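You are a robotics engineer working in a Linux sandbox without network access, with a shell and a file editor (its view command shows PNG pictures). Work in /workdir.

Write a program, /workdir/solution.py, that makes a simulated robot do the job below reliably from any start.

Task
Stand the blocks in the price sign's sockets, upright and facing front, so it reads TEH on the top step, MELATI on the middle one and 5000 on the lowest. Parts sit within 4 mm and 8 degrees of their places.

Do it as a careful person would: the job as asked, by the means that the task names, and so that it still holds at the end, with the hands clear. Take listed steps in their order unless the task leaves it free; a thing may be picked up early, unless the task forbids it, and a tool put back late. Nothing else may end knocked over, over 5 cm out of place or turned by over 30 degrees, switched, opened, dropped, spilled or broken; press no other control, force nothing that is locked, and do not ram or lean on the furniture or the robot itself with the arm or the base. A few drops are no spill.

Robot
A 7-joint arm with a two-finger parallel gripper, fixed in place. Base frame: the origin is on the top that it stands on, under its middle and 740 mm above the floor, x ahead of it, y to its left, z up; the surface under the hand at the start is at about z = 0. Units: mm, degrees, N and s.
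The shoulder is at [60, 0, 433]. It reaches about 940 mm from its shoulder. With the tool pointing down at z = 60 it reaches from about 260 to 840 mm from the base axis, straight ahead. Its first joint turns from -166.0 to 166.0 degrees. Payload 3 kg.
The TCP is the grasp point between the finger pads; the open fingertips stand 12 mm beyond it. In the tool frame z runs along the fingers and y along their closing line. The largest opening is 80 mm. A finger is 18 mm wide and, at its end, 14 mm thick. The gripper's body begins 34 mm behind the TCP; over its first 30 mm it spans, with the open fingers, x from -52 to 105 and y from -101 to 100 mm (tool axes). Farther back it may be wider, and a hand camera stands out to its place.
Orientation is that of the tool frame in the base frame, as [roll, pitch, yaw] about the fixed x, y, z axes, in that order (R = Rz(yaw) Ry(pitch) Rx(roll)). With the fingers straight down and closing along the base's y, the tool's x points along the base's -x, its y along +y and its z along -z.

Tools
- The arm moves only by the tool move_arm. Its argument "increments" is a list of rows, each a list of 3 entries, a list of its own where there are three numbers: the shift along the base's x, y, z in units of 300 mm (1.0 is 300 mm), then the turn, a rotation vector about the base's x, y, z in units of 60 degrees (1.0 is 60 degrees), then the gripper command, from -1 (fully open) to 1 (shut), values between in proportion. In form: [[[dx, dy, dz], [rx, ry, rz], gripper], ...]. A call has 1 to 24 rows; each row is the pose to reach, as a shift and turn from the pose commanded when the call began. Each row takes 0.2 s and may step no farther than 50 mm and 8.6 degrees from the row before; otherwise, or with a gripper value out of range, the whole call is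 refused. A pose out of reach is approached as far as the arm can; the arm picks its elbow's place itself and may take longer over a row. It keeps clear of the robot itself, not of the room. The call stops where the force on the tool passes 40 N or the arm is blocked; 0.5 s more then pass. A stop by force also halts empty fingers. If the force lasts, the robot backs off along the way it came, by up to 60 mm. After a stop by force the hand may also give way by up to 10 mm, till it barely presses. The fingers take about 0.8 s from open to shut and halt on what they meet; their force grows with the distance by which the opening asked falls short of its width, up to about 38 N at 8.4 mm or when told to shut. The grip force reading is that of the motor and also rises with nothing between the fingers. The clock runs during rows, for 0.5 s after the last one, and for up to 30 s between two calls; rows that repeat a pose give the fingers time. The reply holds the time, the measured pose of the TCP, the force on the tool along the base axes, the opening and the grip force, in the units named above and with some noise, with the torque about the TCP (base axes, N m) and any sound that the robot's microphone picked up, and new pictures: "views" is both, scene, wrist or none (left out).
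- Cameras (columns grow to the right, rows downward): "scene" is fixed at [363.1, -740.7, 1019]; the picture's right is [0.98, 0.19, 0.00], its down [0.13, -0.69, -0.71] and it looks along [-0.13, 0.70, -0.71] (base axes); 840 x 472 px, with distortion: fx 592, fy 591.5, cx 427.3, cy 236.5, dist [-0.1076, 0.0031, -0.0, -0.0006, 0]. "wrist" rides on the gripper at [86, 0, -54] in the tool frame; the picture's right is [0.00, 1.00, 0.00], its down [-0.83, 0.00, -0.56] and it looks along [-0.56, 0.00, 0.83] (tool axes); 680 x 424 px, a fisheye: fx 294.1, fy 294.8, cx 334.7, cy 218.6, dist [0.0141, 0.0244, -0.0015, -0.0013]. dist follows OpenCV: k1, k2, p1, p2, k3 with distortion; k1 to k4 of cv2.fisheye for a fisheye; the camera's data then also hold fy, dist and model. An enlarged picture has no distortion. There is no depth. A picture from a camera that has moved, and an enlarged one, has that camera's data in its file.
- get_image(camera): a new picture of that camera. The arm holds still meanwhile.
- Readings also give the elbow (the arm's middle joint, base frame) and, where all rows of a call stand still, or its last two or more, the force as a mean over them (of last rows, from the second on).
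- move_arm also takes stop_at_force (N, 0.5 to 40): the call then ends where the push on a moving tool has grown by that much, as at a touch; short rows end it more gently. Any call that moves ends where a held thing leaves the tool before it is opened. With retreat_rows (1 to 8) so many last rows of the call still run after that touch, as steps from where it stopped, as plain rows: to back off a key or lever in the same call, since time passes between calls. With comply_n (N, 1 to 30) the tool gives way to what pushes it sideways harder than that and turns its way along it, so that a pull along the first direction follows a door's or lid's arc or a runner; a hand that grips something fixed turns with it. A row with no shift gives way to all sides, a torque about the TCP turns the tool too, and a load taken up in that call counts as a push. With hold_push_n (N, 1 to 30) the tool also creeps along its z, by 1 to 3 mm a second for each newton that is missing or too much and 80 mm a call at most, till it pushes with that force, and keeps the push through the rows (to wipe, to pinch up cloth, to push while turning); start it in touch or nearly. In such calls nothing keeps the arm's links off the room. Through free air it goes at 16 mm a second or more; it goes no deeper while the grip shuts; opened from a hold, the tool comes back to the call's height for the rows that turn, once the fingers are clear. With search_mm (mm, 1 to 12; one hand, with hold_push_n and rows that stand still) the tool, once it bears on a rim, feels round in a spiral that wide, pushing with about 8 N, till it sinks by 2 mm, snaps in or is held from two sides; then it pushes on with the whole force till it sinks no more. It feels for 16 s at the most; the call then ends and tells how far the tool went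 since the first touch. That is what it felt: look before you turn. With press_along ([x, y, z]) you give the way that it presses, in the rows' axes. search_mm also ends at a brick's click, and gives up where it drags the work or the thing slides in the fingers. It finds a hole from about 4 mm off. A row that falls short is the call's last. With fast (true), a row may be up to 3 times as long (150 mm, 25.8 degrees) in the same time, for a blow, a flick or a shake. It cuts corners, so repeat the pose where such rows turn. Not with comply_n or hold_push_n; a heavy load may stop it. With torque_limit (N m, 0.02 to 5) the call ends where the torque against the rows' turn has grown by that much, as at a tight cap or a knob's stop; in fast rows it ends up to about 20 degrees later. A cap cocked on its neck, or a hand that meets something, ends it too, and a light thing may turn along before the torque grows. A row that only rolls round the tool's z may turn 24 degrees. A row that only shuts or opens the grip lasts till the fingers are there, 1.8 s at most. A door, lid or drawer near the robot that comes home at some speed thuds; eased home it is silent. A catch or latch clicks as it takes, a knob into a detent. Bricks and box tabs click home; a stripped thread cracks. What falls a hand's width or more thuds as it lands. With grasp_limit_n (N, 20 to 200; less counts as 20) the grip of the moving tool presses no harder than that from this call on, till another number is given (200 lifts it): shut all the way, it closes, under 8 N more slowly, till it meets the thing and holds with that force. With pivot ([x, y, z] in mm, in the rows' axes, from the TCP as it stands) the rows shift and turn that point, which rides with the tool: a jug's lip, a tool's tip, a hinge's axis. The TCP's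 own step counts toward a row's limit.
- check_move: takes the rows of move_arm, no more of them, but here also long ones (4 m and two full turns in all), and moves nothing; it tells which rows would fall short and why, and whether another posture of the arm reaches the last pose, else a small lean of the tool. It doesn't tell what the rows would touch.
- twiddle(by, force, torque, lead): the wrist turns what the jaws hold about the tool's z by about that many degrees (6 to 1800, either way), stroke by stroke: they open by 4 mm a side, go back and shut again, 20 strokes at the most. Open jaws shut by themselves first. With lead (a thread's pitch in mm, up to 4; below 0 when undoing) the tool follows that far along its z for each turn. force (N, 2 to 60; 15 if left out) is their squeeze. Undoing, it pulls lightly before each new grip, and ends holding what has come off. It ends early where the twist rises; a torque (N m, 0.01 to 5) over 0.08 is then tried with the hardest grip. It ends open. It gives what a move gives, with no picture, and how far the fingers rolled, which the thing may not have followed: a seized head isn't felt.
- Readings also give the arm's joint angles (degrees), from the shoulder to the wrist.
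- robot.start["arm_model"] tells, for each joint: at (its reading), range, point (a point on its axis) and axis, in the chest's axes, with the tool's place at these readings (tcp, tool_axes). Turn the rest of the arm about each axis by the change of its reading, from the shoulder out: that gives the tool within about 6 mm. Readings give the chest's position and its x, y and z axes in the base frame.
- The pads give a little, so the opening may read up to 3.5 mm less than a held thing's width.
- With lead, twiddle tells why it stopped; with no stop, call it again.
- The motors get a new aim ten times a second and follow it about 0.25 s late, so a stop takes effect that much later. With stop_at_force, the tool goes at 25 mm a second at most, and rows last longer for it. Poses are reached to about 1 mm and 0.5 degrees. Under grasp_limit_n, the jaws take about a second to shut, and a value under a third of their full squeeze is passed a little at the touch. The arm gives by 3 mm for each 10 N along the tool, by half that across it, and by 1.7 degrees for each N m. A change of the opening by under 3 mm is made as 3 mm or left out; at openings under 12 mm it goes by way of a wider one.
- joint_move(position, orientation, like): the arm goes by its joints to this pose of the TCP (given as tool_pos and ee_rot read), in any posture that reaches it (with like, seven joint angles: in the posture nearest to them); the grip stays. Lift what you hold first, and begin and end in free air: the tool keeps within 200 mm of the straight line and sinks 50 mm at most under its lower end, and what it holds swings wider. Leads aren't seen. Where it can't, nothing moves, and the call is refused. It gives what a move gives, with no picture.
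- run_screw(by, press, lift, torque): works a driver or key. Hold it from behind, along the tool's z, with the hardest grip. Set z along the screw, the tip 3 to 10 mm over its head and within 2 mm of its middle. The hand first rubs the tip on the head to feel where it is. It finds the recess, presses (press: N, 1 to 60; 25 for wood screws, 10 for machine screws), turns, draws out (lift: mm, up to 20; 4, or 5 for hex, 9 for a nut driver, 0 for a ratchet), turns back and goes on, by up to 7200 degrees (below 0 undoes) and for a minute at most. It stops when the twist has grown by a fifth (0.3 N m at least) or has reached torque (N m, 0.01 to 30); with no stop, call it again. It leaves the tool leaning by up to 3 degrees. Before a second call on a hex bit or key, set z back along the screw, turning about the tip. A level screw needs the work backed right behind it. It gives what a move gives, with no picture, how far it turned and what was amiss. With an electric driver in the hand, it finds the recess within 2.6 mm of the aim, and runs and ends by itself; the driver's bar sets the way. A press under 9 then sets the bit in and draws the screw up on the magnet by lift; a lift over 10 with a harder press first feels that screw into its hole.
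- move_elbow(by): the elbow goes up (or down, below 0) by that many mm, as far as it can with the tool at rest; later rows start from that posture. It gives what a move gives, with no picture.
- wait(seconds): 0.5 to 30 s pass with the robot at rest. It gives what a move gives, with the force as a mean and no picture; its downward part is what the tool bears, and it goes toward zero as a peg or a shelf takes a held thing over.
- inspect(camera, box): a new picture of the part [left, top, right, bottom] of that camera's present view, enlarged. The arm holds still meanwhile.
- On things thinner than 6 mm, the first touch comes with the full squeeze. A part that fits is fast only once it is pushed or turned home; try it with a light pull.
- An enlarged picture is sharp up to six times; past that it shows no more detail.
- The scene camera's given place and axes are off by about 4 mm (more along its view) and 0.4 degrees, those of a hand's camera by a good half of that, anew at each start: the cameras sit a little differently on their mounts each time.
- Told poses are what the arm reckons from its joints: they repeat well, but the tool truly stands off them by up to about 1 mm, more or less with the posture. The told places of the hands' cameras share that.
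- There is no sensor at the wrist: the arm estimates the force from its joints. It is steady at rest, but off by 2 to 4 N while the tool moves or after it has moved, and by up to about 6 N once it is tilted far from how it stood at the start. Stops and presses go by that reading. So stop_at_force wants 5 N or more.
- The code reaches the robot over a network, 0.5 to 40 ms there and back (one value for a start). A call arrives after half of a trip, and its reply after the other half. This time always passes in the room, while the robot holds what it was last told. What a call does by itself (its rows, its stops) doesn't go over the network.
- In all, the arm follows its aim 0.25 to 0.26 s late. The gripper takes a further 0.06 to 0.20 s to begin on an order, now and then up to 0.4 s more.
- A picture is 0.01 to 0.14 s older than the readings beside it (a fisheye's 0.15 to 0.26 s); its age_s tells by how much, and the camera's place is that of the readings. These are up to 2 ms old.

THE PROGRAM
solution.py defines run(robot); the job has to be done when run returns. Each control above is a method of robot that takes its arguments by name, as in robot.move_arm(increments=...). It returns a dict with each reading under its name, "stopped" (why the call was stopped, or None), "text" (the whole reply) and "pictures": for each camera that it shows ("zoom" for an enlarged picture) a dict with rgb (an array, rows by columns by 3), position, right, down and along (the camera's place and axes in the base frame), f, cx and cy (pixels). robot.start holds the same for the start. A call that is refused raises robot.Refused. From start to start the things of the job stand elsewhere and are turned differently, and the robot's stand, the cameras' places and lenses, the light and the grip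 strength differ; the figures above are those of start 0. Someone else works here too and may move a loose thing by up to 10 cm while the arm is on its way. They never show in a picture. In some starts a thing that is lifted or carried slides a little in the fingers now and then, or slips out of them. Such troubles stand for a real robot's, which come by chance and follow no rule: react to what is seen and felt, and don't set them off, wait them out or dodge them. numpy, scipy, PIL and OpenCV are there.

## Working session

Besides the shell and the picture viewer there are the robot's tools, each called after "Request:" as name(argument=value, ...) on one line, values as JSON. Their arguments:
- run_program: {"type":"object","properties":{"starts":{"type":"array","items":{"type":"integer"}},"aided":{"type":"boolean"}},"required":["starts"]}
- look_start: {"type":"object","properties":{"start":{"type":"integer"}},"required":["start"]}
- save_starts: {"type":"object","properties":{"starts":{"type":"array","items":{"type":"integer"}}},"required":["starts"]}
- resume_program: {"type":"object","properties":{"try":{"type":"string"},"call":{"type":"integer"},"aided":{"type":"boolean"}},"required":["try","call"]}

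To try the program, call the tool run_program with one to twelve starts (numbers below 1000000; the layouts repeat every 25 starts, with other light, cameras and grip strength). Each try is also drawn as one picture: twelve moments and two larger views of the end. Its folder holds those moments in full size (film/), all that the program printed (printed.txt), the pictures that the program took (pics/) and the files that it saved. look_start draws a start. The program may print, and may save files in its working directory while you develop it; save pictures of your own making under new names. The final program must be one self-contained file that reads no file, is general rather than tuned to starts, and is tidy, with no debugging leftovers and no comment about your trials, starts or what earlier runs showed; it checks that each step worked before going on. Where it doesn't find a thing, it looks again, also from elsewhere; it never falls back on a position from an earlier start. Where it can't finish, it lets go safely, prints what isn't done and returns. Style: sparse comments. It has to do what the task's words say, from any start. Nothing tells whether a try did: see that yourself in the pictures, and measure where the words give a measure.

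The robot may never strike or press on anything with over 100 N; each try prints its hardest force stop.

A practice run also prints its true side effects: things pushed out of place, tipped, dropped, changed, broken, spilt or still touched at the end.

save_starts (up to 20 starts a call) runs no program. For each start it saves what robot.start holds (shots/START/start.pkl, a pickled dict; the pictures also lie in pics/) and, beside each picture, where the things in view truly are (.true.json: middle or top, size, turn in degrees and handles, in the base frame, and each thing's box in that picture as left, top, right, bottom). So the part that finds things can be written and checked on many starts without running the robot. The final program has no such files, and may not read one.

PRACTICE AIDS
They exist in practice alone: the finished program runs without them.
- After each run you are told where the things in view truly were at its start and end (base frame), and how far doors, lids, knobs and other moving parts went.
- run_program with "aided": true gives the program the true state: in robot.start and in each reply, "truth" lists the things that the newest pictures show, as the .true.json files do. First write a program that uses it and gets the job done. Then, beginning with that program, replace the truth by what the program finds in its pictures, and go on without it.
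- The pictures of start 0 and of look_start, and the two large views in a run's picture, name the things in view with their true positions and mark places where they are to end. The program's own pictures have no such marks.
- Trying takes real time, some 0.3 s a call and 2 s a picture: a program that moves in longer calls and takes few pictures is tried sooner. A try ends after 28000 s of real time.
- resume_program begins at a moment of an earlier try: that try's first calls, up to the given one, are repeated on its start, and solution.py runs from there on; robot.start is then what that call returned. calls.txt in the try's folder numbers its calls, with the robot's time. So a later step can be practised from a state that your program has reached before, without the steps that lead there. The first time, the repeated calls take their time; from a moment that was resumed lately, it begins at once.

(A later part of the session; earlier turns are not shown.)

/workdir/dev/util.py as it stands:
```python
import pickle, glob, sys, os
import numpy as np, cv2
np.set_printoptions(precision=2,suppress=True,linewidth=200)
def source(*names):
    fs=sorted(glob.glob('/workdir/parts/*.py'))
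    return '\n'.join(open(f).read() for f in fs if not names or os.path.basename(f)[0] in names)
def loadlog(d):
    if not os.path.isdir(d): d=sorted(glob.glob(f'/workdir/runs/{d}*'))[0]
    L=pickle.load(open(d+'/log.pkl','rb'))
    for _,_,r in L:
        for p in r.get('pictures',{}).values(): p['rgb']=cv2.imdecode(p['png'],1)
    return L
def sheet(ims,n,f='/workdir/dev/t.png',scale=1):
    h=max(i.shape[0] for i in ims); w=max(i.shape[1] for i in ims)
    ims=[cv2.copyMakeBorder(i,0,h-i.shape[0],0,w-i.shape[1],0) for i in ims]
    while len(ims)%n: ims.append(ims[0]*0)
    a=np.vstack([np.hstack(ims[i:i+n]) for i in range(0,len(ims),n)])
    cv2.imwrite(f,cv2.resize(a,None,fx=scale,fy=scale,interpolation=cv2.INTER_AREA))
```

```bash
cd /workdir; cat parts/c_*.py
```

```text
# ---------------------------------------------------------------- pictures

# Materials by log(R/G) and log(B/G), counted from the table's own values, and their spread.
MATERIALS = {"table": (0.0, 0.0, 0.06), "white": (-0.09, 0.12, 0.07), "yellow": (0.1, -0.85, 0.2),
             "stand": (0.19, -0.13, 0.07), "teal": (-0.78, 0.19, 0.15), "blue": (-0.46, 0.52, 0.13),
             "cloth": (-0.58, -0.11, 0.1)}
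WOOD_FROM_GREY = np.array([0.12, -0.22])
GRADES = 32  # per spread, in the bytes that tell how far a pixel is off a material


def chroma(rgb):
    smooth = cv2.GaussianBlur(rgb.astype(np.float32), (0, 0), 0.9) + 4
    return np.log(smooth[..., [0, 2]] / smooth[..., 1:2])


def table_tint(picture, palm):
    """The table's tint in this camera, sought from that of the gripper's grey palm."""
    view, tints = View(picture, np.eye(4), 0, []), chroma(picture["rgb"])
    tint = np.median(tints[view.cover([palm], -2) & view.valid], axis=0) + WOOD_FROM_GREY
    for radius in (0.08, 0.06, 0.05, 0.05):
        near = np.linalg.norm(tints - tint, axis=-1) < radius
        tint = np.median(tints[near], axis=0) if near.any() else tint
    return tint


def told_pose(picture):
    axes = np.array([picture["right"], picture["down"], picture["along"]]).T
    return frame(Rotation.from_matrix(axes).as_matrix(), picture["position"])


def disc(radius):
    return cv2.getStructuringElement(cv2.MORPH_ELLIPSE, (2 * int(radius) + 1,) * 2)


def largest_patch(mask):
    count, labels, stats, _ = cv2.connectedComponentsWithStats(mask.astype(np.uint8))
    return labels == (1 + stats[1:, cv2.CC_STAT_AREA].argmax() if count > 1 else -1)


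def sample(image, pixels):
    return cv2.remap(image.astype(np.float32), pixels.astype(np.float32), None, cv2.INTER_LINEAR,
                     borderMode=cv2.BORDER_REPLICATE)


def hidden(points, eye, boxes, margin=0.0):
    """Whether one of the boxes stands between each point and the eye."""
    blocked = np.zeros(points.shape[:-1], bool)
    for T, half in boxes:
        start = (eye - T[:3, 3]) @ T[:3, :3]
        way = (points - eye) @ T[:3, :3] + 1e-9
        a, b = (-half - margin - start) / way, (half + margin - start) / way
        blocked |= np.maximum(np.minimum(a, b).max(-1), 0) < np.minimum(np.maximum(a, b).min(-1), 1)
    return blocked


class View:
    """A picture of the hand camera, with its geometry and the material of each pixel."""

    def __init__(self, picture, reseat, tint, hand):
        self.told, self.pose = told_pose(picture), told_pose(picture) @ reseat
        self.f = np.array([picture["f"], picture.get("fy", picture["f"])])
        self.centre = np.array([picture["cx"], picture["cy"]])
        self.lens = np.r_[picture["dist"][::-1], 1] if picture.get("model") == "fisheye" else None
        self.rgb = picture["rgb"]
        self.shade = np.log(cv2.GaussianBlur(self.rgb.sum(-1, dtype=np.float32), (0, 0), 0.7) + 30).astype(np.float16)
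        tints = chroma(self.rgb) - tint
        self.offness = {name: cv2.convertScaleAbs(np.hypot(tints[..., 0] - a, tints[..., 1] - b), alpha=GRADES / spread)
                        for name, (a, b, spread) in MATERIALS.items()}
        self.best = np.min(list(self.offness.values()), axis=0).clip(0, int(2.5 * GRADES))
        grid = np.meshgrid(*[np.linspace(1, size - 2, size // 3) for size in self.rgb.shape[1::-1]])
        self.sights = (self.rays(np.dstack(grid)) @ self.pose[:3, :3]).astype(np.float32)
        self.valid = (cv2.erode(self.rgb.max(-1), disc(2)) > 8) & ~self.cover(hand, 2)

    @property
    def eye(self):
        return self.pose[:3, 3]

    @property
    def reseat(self):
        return inv(self.told) @ self.pose

    def project(self, points):
        p = (points - self.eye) @ self.pose[:3, :3]
        if self.lens is None:
            return p[..., :2] / np.maximum(p[..., 2:], 1.0) * self.f + self.centre
        radius = np.hypot(p[..., :1], p[..., 1:2]) + 1e-9
        angle = np.minimum(np.arctan2(radius, p[..., 2:]), 1.45)
        return p[..., :2] * (angle * np.polyval(self.lens, angle ** 2) / radius) * self.f + self.centre

    def rays(self, pixels):
        p = (pixels - self.centre) / self.f
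        if self.lens is not None:
            angles = np.linspace(0, 1.45, 300)
            radius = np.linalg.norm(p, axis=-1, keepdims=True)
            p = unit(p) * np.tan(np.interp(radius, angles * np.polyval(self.lens, angles ** 2), angles))
        return unit(np.concatenate([p, np.ones_like(p[..., :1])], -1) @ self.pose[:3, :3].T)

    def at_height(self, pixels, z):
        rays = self.rays(pixels)
        return self.eye + rays * ((z - self.eye[2]) / np.minimum(rays[..., 2], -0.05))[..., None]

    def locate(self, points):
        """Index of the pixel in which each point shows, and whether that pixel counts."""
        pixels = np.rint(self.project(points)).astype(int)
        inside = np.clip(pixels, 0, np.array(self.valid.shape[::-1]) - 1)
        index = inside[..., 1], inside[..., 0]
        return index, self.valid[index] & (inside == pixels).all(-1)

    def shows(self, points, mask=None):
        index, counts = self.locate(points)
        return counts if mask is None else counts & mask[index]

    def mask(self, material):
        return (self.offness[material] <= self.best) & self.valid

    def probe(self, points, material):
        """For each point: whether it shows, how like this material it is there, and how bright."""
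        index, counts = self.locate(points)
        best, offness = self.best[index] / GRADES, self.offness[material][index] / GRADES
        return counts, np.exp((best ** 2 - np.maximum(offness, best) ** 2) / 4), self.shade[index].astype(float)

    def cover(self, boxes, margin):
        """Mask of the pixels that these boxes take up."""
        covered = hidden(self.eye + 2000 * self.sights @ self.pose[:3, :3].T, self.eye, boxes, margin)
        return cv2.resize(covered.astype(np.uint8), self.rgb.shape[1::-1]) > 0


# ---------------------------------------------------------------- fitting shapes to pictures

class Shape:
    """Points along the convex edges of a prism, with the normals of the two faces that meet there."""

    def __init__(self, profile, length, spacing, rounding, solids, gloss=0.0):
        self.rounding, self.solids = rounding, solids
        self.gloss = gloss  # a face seen at a lower cosine than this mirrors its surroundings
        corners = np.array([[0, y, z] for y, z in profile], float)
        sides = np.roll(corners, -1, 0) - corners
        x = np.array([1.0, 0, 0])
        normals = unit(np.cross(sides, x))
        edges = [(corner + end * length / 2 * x, side, normal, end * x)
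                 for corner, side, normal in zip(corners, sides, normals) for end in (-1, 1)]
        edges += [(corner - length / 2 * x, length * x, before, normal)
                  for corner, before, normal in zip(corners, np.roll(normals, 1, 0), normals)
                  if np.cross(before, normal)[0] > 0]
        samples = []
        for start, way, first, second in edges:
            count = 3 * max(1, round(np.linalg.norm(way) / spacing / 3))
            samples += [(start + (i + 0.7) / (count + 0.4) * way, unit(way), first, second) for i in range(count)]
        self.samples = np.array(samples).transpose(1, 0, 2)

    def outline(self, T, eye, coarse=False):
        """Edge points, their outward directions across the line of sight, how many faces show at each,
        and whether one of these may have lost its colour."""
        points, tangents, first, second = self.samples[:, 1::3] if coarse else self.samples
        rays = unit(apply(inv(T), eye[None]) - points)
        cosines = np.array([(rays * first).sum(-1), (rays * second).sum(-1)])
        faces, glossy = (cosines > 0.03).sum(0), ((cosines > 0.03) & (cosines < self.gloss)).any(0)
        bulge = first + second
        across = unit(np.cross(tangents, rays))
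        across *= np.sign((across * bulge).sum(-1, keepdims=True) + 1e-9)
        points = points + self.rounding * (np.where(faces[..., None] == 1, across, unit(bulge)) - bulge)
        return apply(T, points), across @ np.swapaxes(T[..., :3, :3], -1, -2), faces, glossy


def slab(low, high, spacing, rounding, gloss=0.0):
    profile = [(low[1], low[2]), (high[1], low[2]), (high[1], high[2]), (low[1], high[2])]
    return Shape(profile, high[0] - low[0], spacing, rounding, [box(low, high)], gloss)


STAIRS = [(-1.5 * STEP_DEPTH, 0), (1.5 * STEP_DEPTH, 0)] + [
    (STEP_DEPTH * (row - back), STEP_TOPS[row]) for row in (2, 1, 0) for back in (0.5, 1.5)]
STAND_SHAPE = Shape(STAIRS, STEP_LENGTH, 8, 0, stand_boxes(np.eye(4)))
TRAY_SHAPE = slab([*-TRAY, TRAY_RIM - 3], [*TRAY, TRAY_RIM - 1], 8, 0)
BLOCK_SHAPE = slab(-BLOCK, BLOCK, 3, 0.6)
# The same for things that are known to be there and are seen from close by.
CLOSE_STAND = Shape(STAIRS, STEP_LENGTH, 8, 0, stand_boxes(np.eye(4)), gloss=0.3)
CLOSE_BLOCK = slab(-BLOCK, BLOCK, 3, 0.6, gloss=0.55)


def edge_offsets(view, shape, T, material, others, reach):
    """How far the picture's edges lie from those of the model: points, directions, offsets, weights."""
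    points, across, faces, glossy = shape.outline(T, view.eye)
    keep = (faces > 0) & view.shows(points) & ~hidden(points, view.eye, others, 0.7)
    keep &= ~hidden(points, view.eye, [(T @ part, half) for part, half in shape.solids], -1.0)
    points, across, faces, glossy = points[keep], across[keep], faces[keep], glossy[keep]
    pixel = np.linalg.norm(points - view.eye, axis=1) / view.f[0]
    if not keep.any():
        return points, across, pixel, pixel
    step = np.maximum(reach, 2 * pixel) / 14
    ticks = np.arange(-20, 21)
    track = view.project(points[:, None] + (step[:, None] * ticks)[..., None] * across[:, None])
    colour = np.log(sample(view.rgb, track) + 12)
    slope = np.linalg.norm(colour[:, 8:-4] - colour[:, 4:-8], axis=-1)
    likeness = np.exp(-(sample(view.offness[material], track) / GRADES) ** 2 / 8)
    inner, outer = likeness[:, :-12], likeness[:, 12:]
    gate = np.where(faces[:, None] == 1, inner * np.clip(0.15 + 2.5 * (inner - outer), 0, 1), 0.5 * inner * outer)
    peaks = (slope >= np.roll(slope, 1, 1)) & (slope >= np.roll(slope, -1, 1))
    peaks[:, [0, -1]] = False
    merit = peaks * np.maximum(gate, 0.4 * glossy[:, None]) * np.sqrt(slope) * np.exp(-(ticks[6:-6] / 14) ** 2)
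    i, k = np.arange(len(points)), np.clip(merit.argmax(1), 1, 27)
    before, at, after = slope[i, k - 1], slope[i, k], slope[i, k + 1]
    offset = (k - 14 + np.clip(0.5 * (after - before) / (2 * at - before - after + 1e-6), -1, 1)) * step
    return points, across, offset, np.minimum(merit[i, k] / 0.2, 1) ** 2 / (0.3 + pixel ** 2)


def fit(views, shape, T, material, others, spread, reaches=(4, 3, 2, 1.5, 1.2), mount=np.zeros(6)):
    """Moves T till the model's edges lie on those in the pictures. spread is how far it may move
    along and about its own axes; mount is the same for the camera's seat on the hand."""
    start, prior = T, 1 / np.maximum(np.r_[spread, mount], 1e-4) ** 2
    for reach in reaches:
        rows, offsets, weights = [], [], []
        for view in views:
            points, across, offset, weight = edge_offsets(view, shape, T, material, others, reach)
            rows.append(np.hstack([sign * part @ F[:3, :3] for sign, F in ((1, T), (-1, view.pose))
                                   for part in (across, np.radians(np.cross(points - F[:3, 3], across)))]))
            offsets.append(offset)
            weights.append(weight)
        J, offset, weight = np.vstack(rows), np.concatenate(offsets), np.concatenate(weights) / 4
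        moved = np.r_[difference(inv(start) @ T, np.eye(4)), difference(views[0].reseat, np.eye(4)) * (mount > 0)]
        change = np.zeros(12)
        for scale in (1, 0.5, 0.3, 0.25):
            w = weight / (1 + ((offset - J @ change) / (scale * reach)) ** 2) ** 2
            change = np.linalg.solve((J.T * w) @ J + np.diag(prior), (J.T * w) @ offset - prior * moved)
        T = T @ nudged(np.eye(4), change[:6])
        if mount.any():
            for view in views:
                view.pose = view.pose @ nudged(np.eye(4), change[6:])
    return T


def evidence(views, shape, T, material, others, width):
    """How much of the shape's outline at T shows in the pictures, from 0 to 1, across each of its three axes."""
    found = sought = 1e-6
    for view in views:
        points, across, faces, glossy = shape.outline(T, view.eye, coarse=T.ndim > 2)
        span = np.linalg.norm(points[..., :1, :] - view.eye, axis=-1, keepdims=True)
        reach = np.maximum(width, 1.3 * span / view.f[0]) * across
        counts, (inner, outer), shades = view.probe(np.array([points - reach, points + reach]), material)
        weight = counts.all(0) * np.array([0, 1, 0.4])[faces] * ~hidden(points, view.eye, others)
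        weight = weight[..., None] * (across @ T[..., :3, :3]) ** 2 * np.minimum(view.f[0] / span, 2)
        step = np.abs(shades[0] - shades[1])
        rim = np.minimum(np.maximum(inner - outer, 0) + 2 * step, 1)
        crease = outer * np.minimum(0.4 + 5 * step, 1)
        contrast = np.minimum(np.abs(inner - outer) + 4 * step, 0.9)
        shown = np.maximum(inner * np.where(faces == 1, rim, crease), glossy * contrast)
        found += (weight * shown[..., None]).sum(-2)
        sought += weight.sum(-2)
    doubt = 0.02 * points.shape[-2]
    overall = found.sum(-1, keepdims=True) / (sought.sum(-1, keepdims=True) + doubt)
    return (found + doubt * overall) / (sought + doubt)


def anneal(score, poses, spread, width, rounds=6, count=300):
    """Random search about the best of these poses, with shrinking steps along their own axes."""
    random = np.random.default_rng(0)
    for scale in np.geomspace(1, 0.25, rounds):
        best = poses[np.argsort(-score(poses, width * scale))[:count // 15]]
        steps = random.normal(size=(count, 6)) * spread * scale * random.uniform(0.2, 1, (count, 1))
        poses = np.concatenate([best, best[random.integers(len(best), size=count)] @ nudged(np.eye(4), steps)])
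    return poses[score(poses, width * scale).argmax()]


# ---------------------------------------------------------------- reading glyphs

GLYPH_MIDDLE = 7.0
STROKES = {"T": [[-9, 11, 9, 11], [0, 11, 0, -11]], "L": [[-7, 11, -7, -11, 8, -11]], "I": [[0, 11, 0, -11]],
           "E": [[8, 10, -7, 10, -7, -10, 8, -10], [-7, 0, 6, 0]], "A": [[-8, -9, 0, 9, 8, -9], [-5, -4, 5, -4]],
           "H": [[-7, 9, -7, -9], [7, 9, 7, -9], [-7, 0, 7, 0]], "M": [[-8, -8, -8, 8, -6, 8, 0, -8, 6, 8, 8, 8, 8, -8]],
           "5": [[6, 11, -5, 11, -6, 1, -2, 3, 3, 3, 7, -1, 7, -7, 3, -11, -3, -11, -7, -7]],
           "0": [[-2, 11, 2, 11, 6, 7, 7, 0, 6, -7, 2, -11, -2, -11, -6, -7, -7, 0, -6, 7, -2, 11]]}
FLIPS = frame(np.array([np.eye(3), rot(1, 180), rot(2, 180), rot(0, 180)]))


def material_of(glyph):
    return "yellow" if glyph.isdigit() else "white"


def template(glyph):
    image = np.zeros((57, 49), np.float32)
    for stroke in STROKES[glyph]:
        cv2.polylines(image, [np.reshape(stroke, (-1, 2)).astype(np.int32) * [2, -2] + [24, 28]], False, 1.0, 7)
    return cv2.GaussianBlur(image, (0, 0), 1.5)


def front_points(T):
    x, z = np.meshgrid(np.linspace(-14, 14, 57), GLYPH_MIDDLE + np.linspace(17, -17, 69))
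    return apply(T, np.stack([x, np.full_like(x, -BLOCK[1]), z], -1))


def front_detail(view, T, others):
    """Pixels per mm in which the front of a block at T shows; 0 where it is hidden or turned away."""
    way, probes = view.eye - T[:3, 3], front_points(T)[6:-6:4, 6:-6:4]
    shown = view.shows(probes) & ~hidden(probes, view.eye, others)
    facing = -unit(way) @ T[:3, 1]
    return facing * view.f[0] / np.linalg.norm(way) if facing > 0.3 and shown.mean() > 0.9 else 0


def read_front(view, T, material, others):
    """Match and glyph on the front of a block at T: 0 for a blank face, -1 where it doesn't show well."""
    if front_detail(view, T, others) < 0.5:
        return -1, None
    ink = -np.log(sample(view.rgb, view.project(front_points(T)))[..., 1] + 10)
    if ink[6:-6, 6:-6].std() < 0.1:
        return 0, None
    return max((cv2.matchTemplate(ink, template(glyph), cv2.TM_CCOEFF_NORMED).max(), glyph)
               for glyph in STROKES if material_of(glyph) == material)
```

```bash
cd /workdir; cat parts/d_*.py; cat dev/p1.py; cat dev/sum.py
```

```text
# ---------------------------------------------------------------- the things on the table

CELL = 5.0
GRID = np.stack(np.meshgrid(np.arange(-600, 1200, CELL), np.arange(-1000, 1100, CELL), [0.0]), -1)[:, :, 0]
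STANCES = np.array([np.eye(3), rot(0, 90), rot(1, 90)])
MOUNT_DOUBT = np.array([2.5, 2.5, 2.5, 0.25, 0.25, 0.25])
SURE_OF_BLOCK, SURE_OF_STAND = 0.55, 0.35  # least evidence across any axis


def plan_view(views, materials, z):
    """Of the pictures that show each cell of the level z, the share with one of these materials there."""
    seen = sum(view.shows(GRID + z * UP) for view in views)
    hits = sum(view.shows(GRID + z * UP, np.any([view.mask(name) for name in materials], 0)) for view in views)
    return hits / np.maximum(seen, 1)


def main_patch(cells, radius):
    return largest_patch(cv2.morphologyEx(cells.astype(np.uint8), cv2.MORPH_OPEN, disc(radius / CELL)))


def footprint(cells):
    """Frame, with x along the long side, and half sizes of the least rectangle round these cells."""
    centre, size, yaw = cv2.minAreaRect(GRID[cells][:, :2].astype(np.float32))
    return frame(rot(2, yaw + 90 * (size[1] > size[0])), [*centre, 0]), np.sort(size)[::-1] / 2


def tray_boxes(T):
    x, y = TRAY
    return ([box([-x, -y, 0], [x, y, TRAY_FLOOR], T)]
            + [box([-x, side * y, 0], [x, side * (y - 4), TRAY_RIM], T) for side in (-1, 1)]
            + [box([side * x, -y, 0], [side * (x - 4), y, TRAY_RIM], T) for side in (-1, 1)]
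            + [box([8 - x, rail - 4, 0], [x - 8, rail + 4, 12], T) for rail in (-54.5, -30.5, 30.5, 54.5)])


def settle(views, shape, guesses, material):
    """The best fit of a large thing from these poses, each either way round."""
    fits = [fit(views, shape, T @ frame(rot(2, turn)), material, [], [25, 25, 0, 0, 0, 10], (14, 9, 6, 4, 3))
            for T in guesses for turn in (0, 180)]
    return max(fits, key=lambda pose: evidence(views, shape, pose, material, [], 4).mean())


def calibrate(views, stand):
    """Fits the stand and the camera's seat on the hand together, from several seats, and keeps the best."""
    results = []
    for reseat in [views[0].reseat, *frame(p=2 * CORNERS)]:
        for view in views:
            view.pose = view.told @ reseat
        T = fit(views, STAND_SHAPE, stand, "stand", [], [20, 20, 0, 0, 0, 10], (8, 6))
        T = fit(views, STAND_SHAPE, T, "stand", [], [20, 20, 0, 0, 0, 10], (5, 4, 3, 2, 2, 2), MOUNT_DOUBT)
        results.append((evidence(views, STAND_SHAPE, T, "stand", [], 1).mean(), T, views[0].reseat))
    _, T, reseat = max(results, key=lambda result: result[0])
    for view in views:
        view.pose = view.told @ reseat
    return T


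def gap_to(T, boxes):
    """Least gap between a block at T and these boxes."""
    others, halves = stack(boxes)
    return box_gap(others, halves, np.broadcast_to(T, others.shape), np.broadcast_to(BLOCK, halves.shape)).min()


class Block:
    def __init__(self, pose, material):
        self.pose, self.material = pose, material
        self.glyph, self.match = None, 0.76
        self.backed = False  # its blank back has been seen: the pose is right, but maybe upside down

    def fronts(self):
        """The poses that it may have as long as its glyph isn't known, upside down ones aside."""
        return [self.pose] if self.backed else [self.pose, self.pose @ FLIPS[2]]

    def read(self, view, others):
        readings = [(*read_front(view, T, self.material, others), T) for T in self.pose @ FLIPS]
        match, glyph, T = max(readings, key=lambda reading: reading[0])
        if match > self.match:
            self.match, self.glyph, self.pose = match, glyph, T
        elif match == 0 and not self.glyph:
            self.pose, self.backed = T @ FLIPS[2], True


class Scene:
    """What lies where on the table, from pictures of the whole of it."""

    def __init__(self, views, stand_guesses):
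        table = main_patch(plan_view(views, ["table", "stand", "teal", "blue"], 0) > 0.5, 25)
        if not table.any():
            raise Trouble("the table isn't in sight")
        self.table = cv2.convexHull(GRID[table][:, :2].astype(np.float32))[:, 0]
        self.on_table = self.inside(GRID) > 0
        T, half = footprint(table)
        far = -np.sign(inv(T)[1, 3])
        wall = box([-1500, far * half[1], 0], [1500, far * 1500, 1500], T)
        self.room, self.clutter, self.trays, self.blocks = [PLATE, POLE, TABLE, wall], [], [], []
        self.bare = plan_view(views, ["table"], 0) > 0.5
        self.stand = self.find(views, STAND_SHAPE, "stand", stand_guesses)
        if self.stand is None:
            raise Trouble("the stand isn't in sight")

    def patch(self, views, material):
        cells = (plan_view(views, [material], 10) >= 0.5) & self.on_table
        return main_patch(cv2.morphologyEx(cells.astype(np.uint8), cv2.MORPH_CLOSE, disc(3)), 20)

    def find(self, views, shape, material, guesses=()):
        """Pose of a large thing that stands on the table, or None."""
        cells = self.patch(views, material)
        if not cells.any():
            return None
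        random = np.random.default_rng(0)
        places = np.median(GRID[cells], axis=0) + random.normal(size=(900, 3)) * [22, 22, 0]
        rough = anneal(lambda T, width: evidence(views, shape, T, material, [], width).mean(-1),
                       frame(rot(2, random.uniform(0, 360, 900)), places), np.array([12, 12, 0, 0, 0, 6]), 14)
        return settle(views, shape, [rough, *guesses], material)

    def find_trays_and_clutter(self, views):
        views = [view for view in views if view.lens is not None]
        self.trays = [T for name in ("teal", "blue") for T in [self.find(views, TRAY_SHAPE, name)] if T is not None]
        cells = self.patch(views, "cloth")
        if cells.any():
            T, half = footprint(cells)
            self.clutter = [box([*-half, 0], [*half, 70], T), box([*-0.75 * half, 70], [*0.75 * half, 140], T)]

    def inside(self, points):
        """How far these points lie within the table's outline."""
        normals = unit(np.roll(self.table, -1, 0) - self.table)[:, ::-1] * [-1, 1]
        return functools.reduce(np.minimum, ((points[..., :2] - p) @ n for p, n in zip(self.table, normals)))

    def solids(self, without=None):
        return stand_boxes(self.stand) + [(block.pose, BLOCK) for block in self.blocks if block is not without]

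    def obstacles(self, without=None):
        return self.room + self.clutter + [part for T in self.trays for part in tray_boxes(T)] + self.solids(without)

    def blinds(self, without=None):
        """What hides a block's edges, or would be taken for them."""
        return self.solids(without) + [box([*-TRAY, 0], [*TRAY, TRAY_RIM], T) for T in self.trays]

    def ground(self, points):
        """Height of what would bear a block at these points."""
        height = np.zeros(points.shape[:-1])
        for T, half in [tray_boxes(T)[0] for T in self.trays] + stand_boxes(self.stand) + [PLATE]:
            over = (np.abs((points - T[:3, 3]) @ T[:3, :2]) < half[:2]).all(-1)
            height[over] = round(T[2, 3] + half[2])
        return height

    def on_stand(self, block):
        return self.ground(block.pose[None, :3, 3])[0] in STEP_TOPS

    def socket_of(self, block):
        """The socket in which this block stands as the sign needs it, or None."""
        for k, (glyph, _, _) in enumerate(SOCKETS):
            off = difference(block.pose, seat(self.stand, k))
            if block.glyph == glyph and np.hypot(*off[:2]) < 5 and abs(off[2]) < 3 and np.linalg.norm(off[3:]) < 7:
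                return k
        return None

    def check_stand(self, view, others, whole):
        """Checks that the stand is still there; a picture of the whole of it also corrects its pose."""
        others = others + [(block.pose, BLOCK) for block in self.blocks]
        T = fit([view], CLOSE_STAND, self.stand, "stand", others, [3, 3, 0, 0, 0, 1.5])
        if evidence([view], CLOSE_STAND, T, "stand", others, 2)[:2].min() < (0.45 if whole else 0.2):
            raise Trouble("the stand is no longer where it was")
        if whole:
            for block in self.blocks:
                if self.on_stand(block):
                    block.pose = T @ inv(self.stand) @ block.pose
            self.stand = T

    def strays(self, view):
        """Patches in a block's colour that no known block explains, widest first: pixel and material."""
        table = view.mask("table")
        bright = view.shade > (np.median(view.shade[table]) - 0.25 if table.any() else 0)
        free = ~view.cover([(block.pose, BLOCK) for block in self.blocks] + [POLE, TRUNK], 2.5)
        found = []
        for material, mask in (("white", view.mask("white") & bright), ("yellow", view.mask("yellow"))):
            depth = cv2.distanceTransform(np.pad(mask & free, 1).astype(np.uint8), cv2.DIST_L2, 5)[1:-1, 1:-1]
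            pixels = np.argwhere((depth >= 2) & (depth == cv2.dilate(depth, disc(4))))[:, ::-1]
            span = np.linalg.norm(view.at_height(pixels, 30) - view.eye, axis=1)
            widths = 2 * depth[pixels[:, 1], pixels[:, 0]] * span / view.f[0]
            keep = (widths > 9) & (widths < 60) & (self.inside(view.at_height(pixels, 0)) > 25)
            found += [(width, pixel, material) for width, pixel in zip(widths[keep], pixels[keep])]
        return [stray[1:] for stray in sorted(found, key=lambda stray: -stray[0])]

    def at_rest(self, T, eye):
        """The pose near T, on the line of sight, in which a block lies level or stands in a socket."""
        axis = np.abs(T[2, :3]).argmax()
        lean = np.cross(T[:3, axis] * np.sign(T[2, axis]), UP)
        ground = self.ground(T[None, :3, 3])[0]
        rise = ground + BLOCK[axis] - T[2, 3]
        if axis == 2 and ground in STEP_TOPS and rise > SOCKET_DEPTH / 3:
            rise -= SOCKET_DEPTH
        sight = eye - T[:3, 3]
        return nudged(T, np.r_[sight * rise / sight[2], np.degrees(lean)])

    def refit(self, block, views, shape=BLOCK_SHAPE):
        """Fits a block to these pictures, and tells whether it is there."""
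        model = block.material, self.blinds(block)
        free = fit(views, shape, block.pose, *model, [4] * 6)
        fits = [free]
        for start in (free, block.pose):
            level = self.at_rest(start, views[0].eye)
            if distance(level, start) < 25 and np.linalg.norm(difference(level, start)[3:]) < 14:
                upward = np.abs(level[2, :3]).round()
                fits.append(fit(views, shape, level, *model, np.r_[4 - 4 * upward, 4 * upward]))
        T = max(fits, key=lambda pose: evidence(views, shape, pose, *model, 0.9).mean() - 0.08 * (pose is free))
        there = evidence(views, shape, T, *model, 1.4).min() > SURE_OF_BLOCK
        if there:
            block.pose = T
        return there

    def search(self, views, pixel, material):
        """The likeliest pose for a block that shows at this pixel of the first picture."""
        random, count, view = np.random.default_rng(len(self.blocks)), 1500, views[0]
        tilts = Rotation.from_rotvec(random.normal(size=(count, 3)) * (random.random((count, 1)) < 0.25) * 0.4)
        R = tilts.as_matrix() @ rot(2, random.uniform(0, 180, count)) @ STANCES[random.integers(3, size=count)]
        half_height = np.abs(R[:, 2]) @ BLOCK
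        ground = self.ground(view.at_height(pixel, random.uniform(0, 130, count))) + random.choice([0, 0, 0, 8], count)
        places = view.at_height(pixel, ground + half_height * random.uniform(0.8, 2, count))
        places = np.c_[places[:, :2] + random.normal(size=(count, 2)) * 5, ground + half_height]
        others = [part for part in self.solids() if point_gap(places, *part).min() < 40]

        def score(T, width):
            corners = apply(T, CORNERS * (BLOCK - 2))
            clearance = (corners[..., 2] - self.ground(corners)).min(-1)
            astray = np.linalg.norm(np.cross(T[:, :3, 3] - view.eye, view.rays(pixel)), axis=-1) > 30
            unlikely = 0.005 * np.clip(np.abs(clearance - 6) - 5, 0, 20) + astray
            return evidence(views, BLOCK_SHAPE, T, material, others, width).mean(-1) - unlikely

        return anneal(score, frame(R, places), np.array([3, 3, 3, 6, 6, 6]), 5)

    def add_blocks(self, view, earlier):
        """Finds the blocks that this picture shows and that aren't read yet."""
        unread = [block for block in self.blocks
                  if not block.glyph and view.shows(apply(block.pose, CORNERS * BLOCK)).all()]
        doubtful = [block for block in unread if not block.backed]
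        self.blocks = [block for block in self.blocks if block not in doubtful]
        for k, (glyph, _, _) in enumerate(SOCKETS):
            T, material = seat(self.stand, k), material_of(glyph)
            top = apply(T, BLOCK * [[0, 0, 1]])
            if view.shows(top, view.mask(material))[0]:
                self.admit(Block(T, material), [view] + sharpest(earlier, top))
        tried = []
        while len(tried) < 16:
            strays = [(pixel, material) for pixel, material in self.strays(view)
                      if all(angle_between(view.rays(pixel), ray) > 2 for ray in tried)]
            if not strays:
                break
            pixel, material = strays[0]
            tried.append(view.rays(pixel))
            views = [view] + sharpest(earlier, view.at_height(pixel[None], 40))
            self.admit(Block(self.search(views, pixel, material), material), views)
        for block in unread:
            (self.refit if block.backed else self.admit)(block, [view] + sharpest(earlier, block.pose[None, :3, 3]))

    def admit(self, block, views):
        sunk_stand = stand_boxes(shifted(self.stand, -SOCKET_DEPTH * UP))
        others = [(other.pose, BLOCK) for other in self.blocks] + sunk_stand + [TABLE]
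        if gap_to(block.pose, others) > -7 and self.refit(block, views) and gap_to(block.pose, others) > -3.5:
            self.blocks.append(block)


def sharpest(views, point):
    """The three pictures that show this point best."""
    showing = [view for view in views if view.shows(point)[0]]
    return sorted(showing, key=lambda view: np.linalg.norm(point - view.eye) / view.f[0])[:3]
# offline planning of whole jobs on all layouts
import sys,time; sys.path.insert(0,'/workdir/dev')
from util import *
from truth import TRUTH
exec(source())
def P(t,z=0): return frame(rot(2,t['yaw']),[*t['centre'][:2],z])
def fake_scene(n):
    th=TRUTH[n]; sc=Scene.__new__(Scene); sc.stand=P(th['stepped sign stand']); sc.blocks=[]; sc.trays=[]
    for nm,rows in (('teal letter tray',('L0E ','5M0T')),('blue letter tray',(' TA0','HI E'))):
        sc.trays.append(P(th[nm])@frame(p=[0,2.5,0]))
        for j,w in enumerate(rows):
            for i,g in enumerate(w):
                if g!=' ': b=Block(P(th[nm])@frame(p=[(i-1.5)*58,(j-.5)*85,31]),material_of(g)); b.glyph=g; sc.blocks.append(b)
    d=np.subtract(th['teal letter tray']['centre'],th['blue letter tray']['centre']); yaw=round(heading(d)/45)*45-90
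    F=frame(rot(2,yaw)); te=(inv(F)@[*th['teal letter tray']['centre'],0,1])
    sc.room=[PLATE,POLE,TABLE,box([590,-1500,0],[2000,1500,1500],F)]
    C=F@frame(p=[te[0]-20,te[1]+265,0]); sc.clutter=[box([-95,-120,0],[95,120,70],C),box([-71,-90,70],[71,90,140],C)]
    sc.table=apply(F,np.array([[-150,te[1]-950,0],[590,te[1]-950,0],[590,te[1]+280,0],[-150,te[1]+280,0.]]))[:,:2]
    sc.bare=(sc.inside(GRID)>0)
    return sc
Q0=np.array([59.3,5,2,133,0,42,61.5])
class FakeArm:
    joints=Q0; held=None
    camera=frame(np.array([[0,1,0],[-.829,0,-.559],[-.559,0,.829]]).T,[86,0,-54])
    def space(s,o): return Space(o,80)
class FakeJob(Job):
    def __init__(s,sc): s.scene=sc; s.arm=FakeArm(); s.failures=[]; s.given_up=set(); s.rest=None; s.log=[]; s.bad=0; s.trail=[Q0]; s.find_tight_sockets(); s.log.append(str(s.tight))
    def go(s,q,held=None):
        way=Space(s.scene.room+[EVERYTHING],32,held).route(s.arm.joints,q,8,s.trail[-60:]); s.trail+=way or []
        if way is None: s.log.append('NOROUTE'); s.bad+=1
        s.arm.joints=q
    def pick(s,block,plan):
        c,G,play,q=plan; s.go(q); s.scene.blocks.remove(block); T=block.pose@G
        ks=s.sockets_for(block); pl=s.planner(block)
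        target,q2=pl.put(inv(G),[seat(s.scene.stand,k) for k in ks] if s.rest is None else [s.rest])
        s.go(q2,inv(G)); block.pose=target; s.scene.blocks.append(block); U=target@G
        ax='xyz'[closing_axis(inv(G))]; t=lambda T:round(np.degrees(np.arcsin(T[2,0])))
        s.log.append(block.glyph+('^' if np.argmin(pl.place_costs(target,G[None],closing_axis(inv(G))[None])) else '')+('' if s.rest is None else '>table%d'%turns_needed(target,block))+('' if ax=='y' and t(T)==0==t(U) and play>10 else '(%s %d/%d%s)'%(ax,t(T),t(U),'' if play>10 else 'n'))+('' if abs(G[2,3]-15)<1 else ':%d'%G[2,3]))
if __name__=='__main__':
  for n in map(int,sys.argv[1:]):
    j=FakeJob(fake_scene(n)); t0=time.time()
    while j.due() and len(j.log)<25 and j.fetch(): pass
    print(n,'left',j.unfilled(),'%.0fs'%(time.time()-t0),' '.join(j.log),flush=True)
# sum.py RUN... : the unusual events in the traces
import sys,glob,re
for run in sys.argv[1:]:
  for d in sorted(glob.glob(f'/workdir/runs/{run}*')):
    L=open(d+'/trace.txt').read().split('\n'); print('=====',d.split('/')[-1],'refused',sum('REFUSED' in l for l in L),'looks',sum('look_at' in l for l in L),'surveys',sum('survey t=' in l for l in L))
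    nums=lambda s:[abs(float(x)) for x in re.findall(r'-?\d+\.\d*',s)]
    lo=[1,1,1]; last=''
    for l in L:
        show=any(k in l for k in ('Looking','Not done','The sign','While','real','feel_for','press True','False [','held False','look_at -> False','None 0.76'))
        if ' pick ' in l: last=l; show='rest None' not in l
        if 'vs picked' in l and max(nums(l.split('vs picked')[1].split('ev')[0]))>.1: show=True
        if ' refit ' in l and max(nums(l.split('ev')[0].split(None,4)[-1]))>3.5: show=True
        if 'survey ->' in l and 'tight []' not in l: print(l[:90])
        for i,k in enumerate((' refit ',' stand [',' held ')):
            if k in l and ' ev ' in l: lo[i]=min(lo[i],*nums(l.split(' ev ')[1])[:2 if i==1 else 3])
        if 'Looking' in l: print('   after',last[:110])
        if show: print(l[:175])
    print('least evidence refit/stand/held',lo)
```

```bash
cd /workdir; (timeout 560 python3 dev/p1.py $(seq 0 12) > /tmp/p1a.txt 2>&1 &) ; timeout 560 python3 dev/p1.py $(seq 13 24) > /tmp/p1b.txt 2>&1; sleep 5; cat /tmp/p1a.txt /tmp/p1b.txt
```

```text
0 left [] 19s [] 5:21 0(y 10/10):24 0:21 0(y 10/10):24 M E L A(y -10/-10) T(y 10/10) I T(y -10/-10) E H
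1 left [] 30s [] 5:21 0(y 10/10):24 0:21 0(y -10/-10):24 M E L T(y 10/10) I A>table0(x 50/50):21 A T(x -10/-10):8 E H(y 10/10)
2 left [] 21s [] 5:21 0:21 0:21 0>table0(x 20/20):21 0:21 M E L A(y -10/-10) T I(y 10/10) T(y -10/-10):8 E(y -10/-10):8 H
3 left [] 25s [] 5:21 0:21 0(y 10/10):24 0>table0(y -10/-10):8 0^(y 10/10):24 M E L A(y -20/-20) T(y 10/10) I(y -10/-10) T(x -10/-10):8 E(y -10/-10):8 H(y 10/10):8
4 left [] 21s [] 5:21 0:21 0(y 10/10):24 0>table0(x 20/20):21 0:21 M E L A(y -10/-10) T I(y 10/10) T(y -10/-10):8 E(y -10/-10):8 H
5 left [] 22s [] 5(y -10/-10):24 0:21 0:21 0>table0(x 20/20):21 0:21 M E L(y -10/-10) A(y -10/-10) T I(y 10/10) T(y -10/-10):8 E(y -10/-10):8 H
6 left [] 20s [] 5:21 0(y 10/10):24 0:21 0(y 10/10):24 M E L A(y -10/-10) T(y 10/10) I T(y -10/-10):8 E H
7 left [] 42s [] 0:21 0:21 5>table0(y -30/-30) 5:21 0>table0(x 40/40):24 0(y 10/10):24 M(y -10/-10) E L(y -20/-20) T I(y 10/10) A>table0(x 30/30):21 A T(x 30/30):8 E H
8 left [] 21s [] 5:21 0:21 0:21 0(y -10/-10):24 M E L A(y 50/50):21 T I(y -10/-10) T(x -10/-10):8 E(y -10/-10):8 H(y 20/20)
9 left [] 23s [] 5^(y -20/-20):24 0:21 0:21 0>table0(x 20/20):21 0:21 M E L(y -20/-20) A(y -10/-10) T I T E H
10 left [] 20s [] 5(y -10/-10):24 0:21 0:21 0>table0(x 20/20):21 0:21 M E L(y -10/-10) A(y 20/20) T I(y 10/10) T(y -10/-10):8 E(y -10/-10):8 H
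11 left [] 27s [] 0:21 0(y -10/-10):24 0^(y -20/-20):24 5>table0(y 30/30):21 5:21 M(y -10/-10) E L(y -30/-30):21 A(y -10/-10) T I T E H
12 left [] 17s [] 5^(y -20/-20):24 0:21 0:21 0(y -10/-10):24 M E L(y 20/20) A(y 10/10) T I T(y -10/-10):8 E(y 10/10):8 H:21
13 left [] 23s [] 5:21 0:21 0:21 0(y -10/-10):24 M E L T:21 A^(y 50/50):24 I T(x -10/-10):8 E(y -10/-10):8 H
14 left [] 21s [3] 0(x 10/10):24 5(y 10/10):24 0^(y 10/10):24 0^:24 M E L(y 10/10) A(y -10/-10) T I T(y -10/-10):8 E H
15 left [] 35s [] 5:21 0:21 0(y 10/10):24 0>table0(x 10/10):24 0(y 10/10):24 M E L T(y 10/10) I(y -10/-10) A>table0(x 50/50):21 A T(x -10/-10):8 E H(y 10/10)
16 left [] 22s [] 5(y -10/-10):24 0:21 0:21 0>table0(x 20/20):21 0:21 M E L(y -10/-10) A(y -10/-10) T I T(y -10/-10):8 E H
17 left [] 32s [] 5:21 0:21 0:21 0(y -10/-10):24 M E L T:21 I A>table0(x 50/50):21 A T(x -10/-10):8 E H(y 10/10):8
18 left [] 24s [] 5(y -10/-10):24 0:21 0:21 0>table0(x 40/40):24 0:21 M E L(y -10/-10) A(y 20/20) T:21 I(y 20/20) T(y -10/-10) E H
19 left [] 31s [] 0:21 0:21 5>table0(y -30/-30) 5:21 0>table0(x 20/20):21 0:21 M(y -10/-10) E L(y -20/-20) A(y -10/-10) T I(y 10/10) T(y -10/-10) E H
20 left [] 27s [] 5:21 0:21 0:21 0(y 10/10):24 M E L T(y 10/10) I A>table0(x 20/20):21 A(y 10/10) T(x -10/-10):8 E(y -10/-10):8 H
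21 left [] 16s [] 5(y -10/-10):24 0:21 0:21 0:21 M E L(y -10/-10) A T:21 I T(y -10/-10) E(y 10/10):8 H
22 left [] 18s [] 5(y -10/-10):24 0:21 0:21 0^(y 20/20):24 M E L A(y -10/-10) T I T(y -10/-10):8 E H
23 left [] 60s [0] 5>table0 5(x -10/-10):24 0(x 10/10):24 0:21 E>table0 0>table0 0^(y 10/10):21 M E L(y 10/10) A T(y -10/-10) I(y -10/-10) T E(y -10/-10):8 H
24 left [] 17s [] 5^(y -20/-20):24 0:21 0:21 0>table0(x 20/20):21 0:21 M E L(y -10/-10) A(y 20/20) T(y 10/10) I T(y 10/10):8 E H
```

```bash
cd /workdir; ls runs/029_start203; grep -n -i "stop\|force" runs/029_start203/calls.txt | head -5; python3 dev/sum.py 029_start203; cat dev/calls.py; cat dev/log.py
```

```text
calls.txt
film
film.png
log.pkl
pics
printed.txt
solution.py
trace.txt
===== 029_start203 refused 6 looks 6 surveys 2
[49]   held False vs picked [-0.9 -0.3 11.7 -0.   1.1  0. ] ev [0.97, 1.0, 0.99]
[51]   held True vs picked [-1.2 -0.3 11.8 -0.   1.1  0. ] ev [0.99, 1.0, 0.99]
[53]   held True vs picked [-0.9 -0.  11.8 -0.   1.1  0. ] ev [0.99, 0.99, 0.99]
[73] pick t=160 0 [272. -84.  31.] cost 87 y [0. 0. 8.] tilt 10 play 16 q [ -12.   12.  -26.  154. -150.  -25.   18.] rest [ 60. 480.  27.] y45.0 up[0.0, 0.0, 1.0]
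[105] let_go block off [-0.1  0.   4.7  0.   0.  -0.1] force [-0.3, 0.1, -0.9] press True
The sign reads TEH MELATI 5000.
real 988 s, cpu 63 s, 232 MB
least evidence refit/stand/held [0.59, 0.52, 0.42]
# calls.py RUN a b [a b ...]: the calls of a try
from util import *
L=pickle.load(open(sorted(glob.glob(f'/workdir/runs/{sys.argv[1]}*'))[0]+'/log.pkl','rb'))
np.set_printoptions(precision=1)
def show(i):
    n,kw,r=L[i]; k=dict(kw); inc=k.pop('increments',None)
    if r is None: print(i,n,'REFUSED',np.array(kw.get('position',0)),np.array(kw.get('like',0)).round()); return
    print(i,n[:5],'%d %s %s g%.2f'%(len(inc),np.array(inc[-1][0])*300,np.array(inc[-1][1])*60,inc[-1][2]) if inc else '',{a:b for a,b in k.items() if a not in('like','orientation','position')} or '','->',r.get('tool_pos'),'F',r.get('wrist_force'),'w',r.get('grip_width'),'q',np.array(r.get('joint angles',[])).round().astype(int),'like %s'%np.array(kw['like']).round().astype(int) if 'like' in kw else '',(r.get('stopped') or '')[:110],[l[:200] for l in r['text'].split('\n') if 'reach' in l or 'short' in l or 'sound' in l] or '')
a=list(map(int,sys.argv[2:]))
for lo,hi in zip(a[::2],a[1::2]):
    for i in range(lo,hi+1): show(i)
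    print()

# ---- development only: records every call
import pickle as _pk, time as _tm
def _packed(r):
    return dict(r, pictures={k: dict({a: b for a, b in p.items() if a != 'rgb'}, png=cv2.imencode('.png', p['rgb'])[1]) for k, p in r.get('pictures', {}).items()})
class _Log:
    def __init__(s, robot):
        s._r = robot; s.start = robot.start; s.Refused = robot.Refused; s.calls = [('start', {}, _packed(robot.start))]; s.n = 0
    def __getattr__(s, name):
        f = getattr(s._r, name)
        def call(**kw):
            s.n += 1
            try:
                r = f(**kw)
            except s.Refused as e:
                s.calls.append((name, kw, None)); print('   REFUSED', name, e); raise
            s.calls.append((name, kw, _packed(r)))
            if r.get('stopped') or 'sound' in r['text']:
                print('   [%d] %s t=%s STOPPED: %s' % (s.n, name, r.get('t'), (r.get('stopped') or '')[:60]), [l for l in r['text'].split('\n') if 'sound' in l])
            return r
        return call
_run = run
def run(robot):
    global LOG
    LOG = _Log(robot); t0 = _tm.time(); c0 = _tm.process_time()
    try:
        _run(LOG)
    finally:
        print('real %.0f s, cpu %.0f s, %d MB' % (_tm.time() - t0, _tm.process_time() - c0, __import__('resource').getrusage(0).ru_maxrss // 1024))
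        _pk.dump(LOG.calls, open('log.pkl', 'wb'))
```

```bash
cd /workdir; grep STOPPED runs/029_start203/trace.txt runs/029_start203/printed.txt | cut -c1-200 | head -40; tail -5 runs/029_start203/printed.txt; cd dev; python3 calls.py 029_start203 100 114
```

```text
runs/029_start203/trace.txt:   [46] move_arm t=105.6 STOPPED: stopped in row 1: the force on the tool passed its limit at  []
runs/029_start203/trace.txt:   [70] move_arm t=155.7 STOPPED: stopped in row 5: the force on the tool changed by as much a []
runs/029_start203/trace.txt:   [89] move_arm t=196.0 STOPPED: stopped in row 4: the force on the tool changed by as much a []
runs/029_start203/trace.txt:   [156] move_arm t=321.9 STOPPED: stopped in row 5: the force on the tool changed by as much a []
The sign reads TEH MELATI 5000.
real 988 s, cpu 63 s, 232 MB
100 joint   -> [224.9, 226.7, 206.4] F [0.7, 1.2, -0.4] w 15.0 q [ 93 -15 -45 171 -34  31 -13] like [ 95 -15 -46 171 -35  32 -12]  
101 move_ 1 [0. 0. 0.] [0. 0. 0.] g1.00 {'views': 'wrist'} -> [224.9, 226.9, 206.4] F [0.6, 1.1, -0.2] w 15.0 q [ 93 -15 -45 171 -34  31 -13]   
102 move_ 5 [  -0.2   -0.5 -117. ] [ 0. -0. -0.] g1.00 {'stop_at_force': 9.0} -> [224.6, 227.2, 89.4] F [0.4, 1.0, 1.5] w 15.0 q [ 76  22 -13 166  11   0 -41]   
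103 move_ 1 [0. 0. 0.] [0. 0. 0.] g1.00 {'views': 'wrist'} -> [224.6, 227.2, 89.5] F [0.5, 1.1, 1.5] w 15.0 q [ 76  22 -13 166  11   0 -41]   
104 move_ 1 [ 0.  0. -7.] [-0.  0.  0.] g1.00 {'stop_at_force': 9.0} -> [224.6, 226.9, 82.7] F [0.4, -0.4, 0.7] w 15.0 q [ 74  24 -12 166  11  -1 -41]   
105 move_ 4 [  0.   0. -12.] [-0. -0.  0.] g1.00 {'stop_at_force': 18.0} -> [224.4, 226.6, 70.1] F [-0.3, 0.1, -0.9] w 15.0 q [ 72  27 -10 165  10  -3 -41]   
106 move_ 1 [0. 0. 0.] [0. 0. 0.] g0.40  -> [224.4, 226.6, 70.1] F [-0.4, -0.2, -0.8] w 24.1 q [ 72  27 -10 165  10  -3 -41]   
107 move_ 1 [ 0.   0.  23.9] [0. 0. 0.] g0.40  -> [224.9, 226.9, 94.6] F [0.5, 1.0, -0.2] w 24.1 q [ 77  21 -14 167  10   1 -41]   
108 move_ 1 [0. 0. 0.] [0. 0. 0.] g1.00  -> [224.9, 227.0, 94.4] F [0.7, 1.1, 0.2] w 0.0 q [ 77  21 -14 167  10   1 -41]   
109 move_ 1 [  0.8 -12.8   0. ] [0. 0. 0.] g1.00  -> [225.5, 213.2, 94.4] F [-0.3, 2.5, -1.5] w 0.0 q [ 75  21 -14 168  10   0 -42]   
110 move_ 8 [  0.    0.  -11.5] [0. 0. 0.] g1.00 {'stop_at_force': 9.0} -> [225.2, 214.0, 82.9] F [-0.7, 0.3, 0.6] w 0.0 q [ 72  24 -12 167  10  -2 -42]   
111 move_ 5 [  0.    0.  123.6] [0. 0. 0.] g1.00  -> [224.9, 213.6, 206.7] F [0.5, 0.2, -1.6] w 0.0 q [104 -22 -62 171 -48  37  -4]   
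112 move_ 1 [0. 0. 0.] [0. 0. 0.] g1.00 {'views': 'wrist'} -> [225.0, 213.7, 206.5] F [0.2, 0.3, -1.5] w 0.0 q [105 -22 -62 171 -48  37  -4]   
113 move_ 1 [0. 0. 0.] [0. 0. 0.] g0.20  -> [225.0, 213.6, 206.4] F [0.3, 0.3, -1.4] w 31.8 q [105 -22 -62 171 -48  37  -5]   
114 joint   -> [357.3, 602.6, 197.0] F [-0.1, 0.1, -0.7] w 31.8 q [ 65  39  -2  98   1  43 -21] like [ 65  39  -2  98   1  43 -21]  
```

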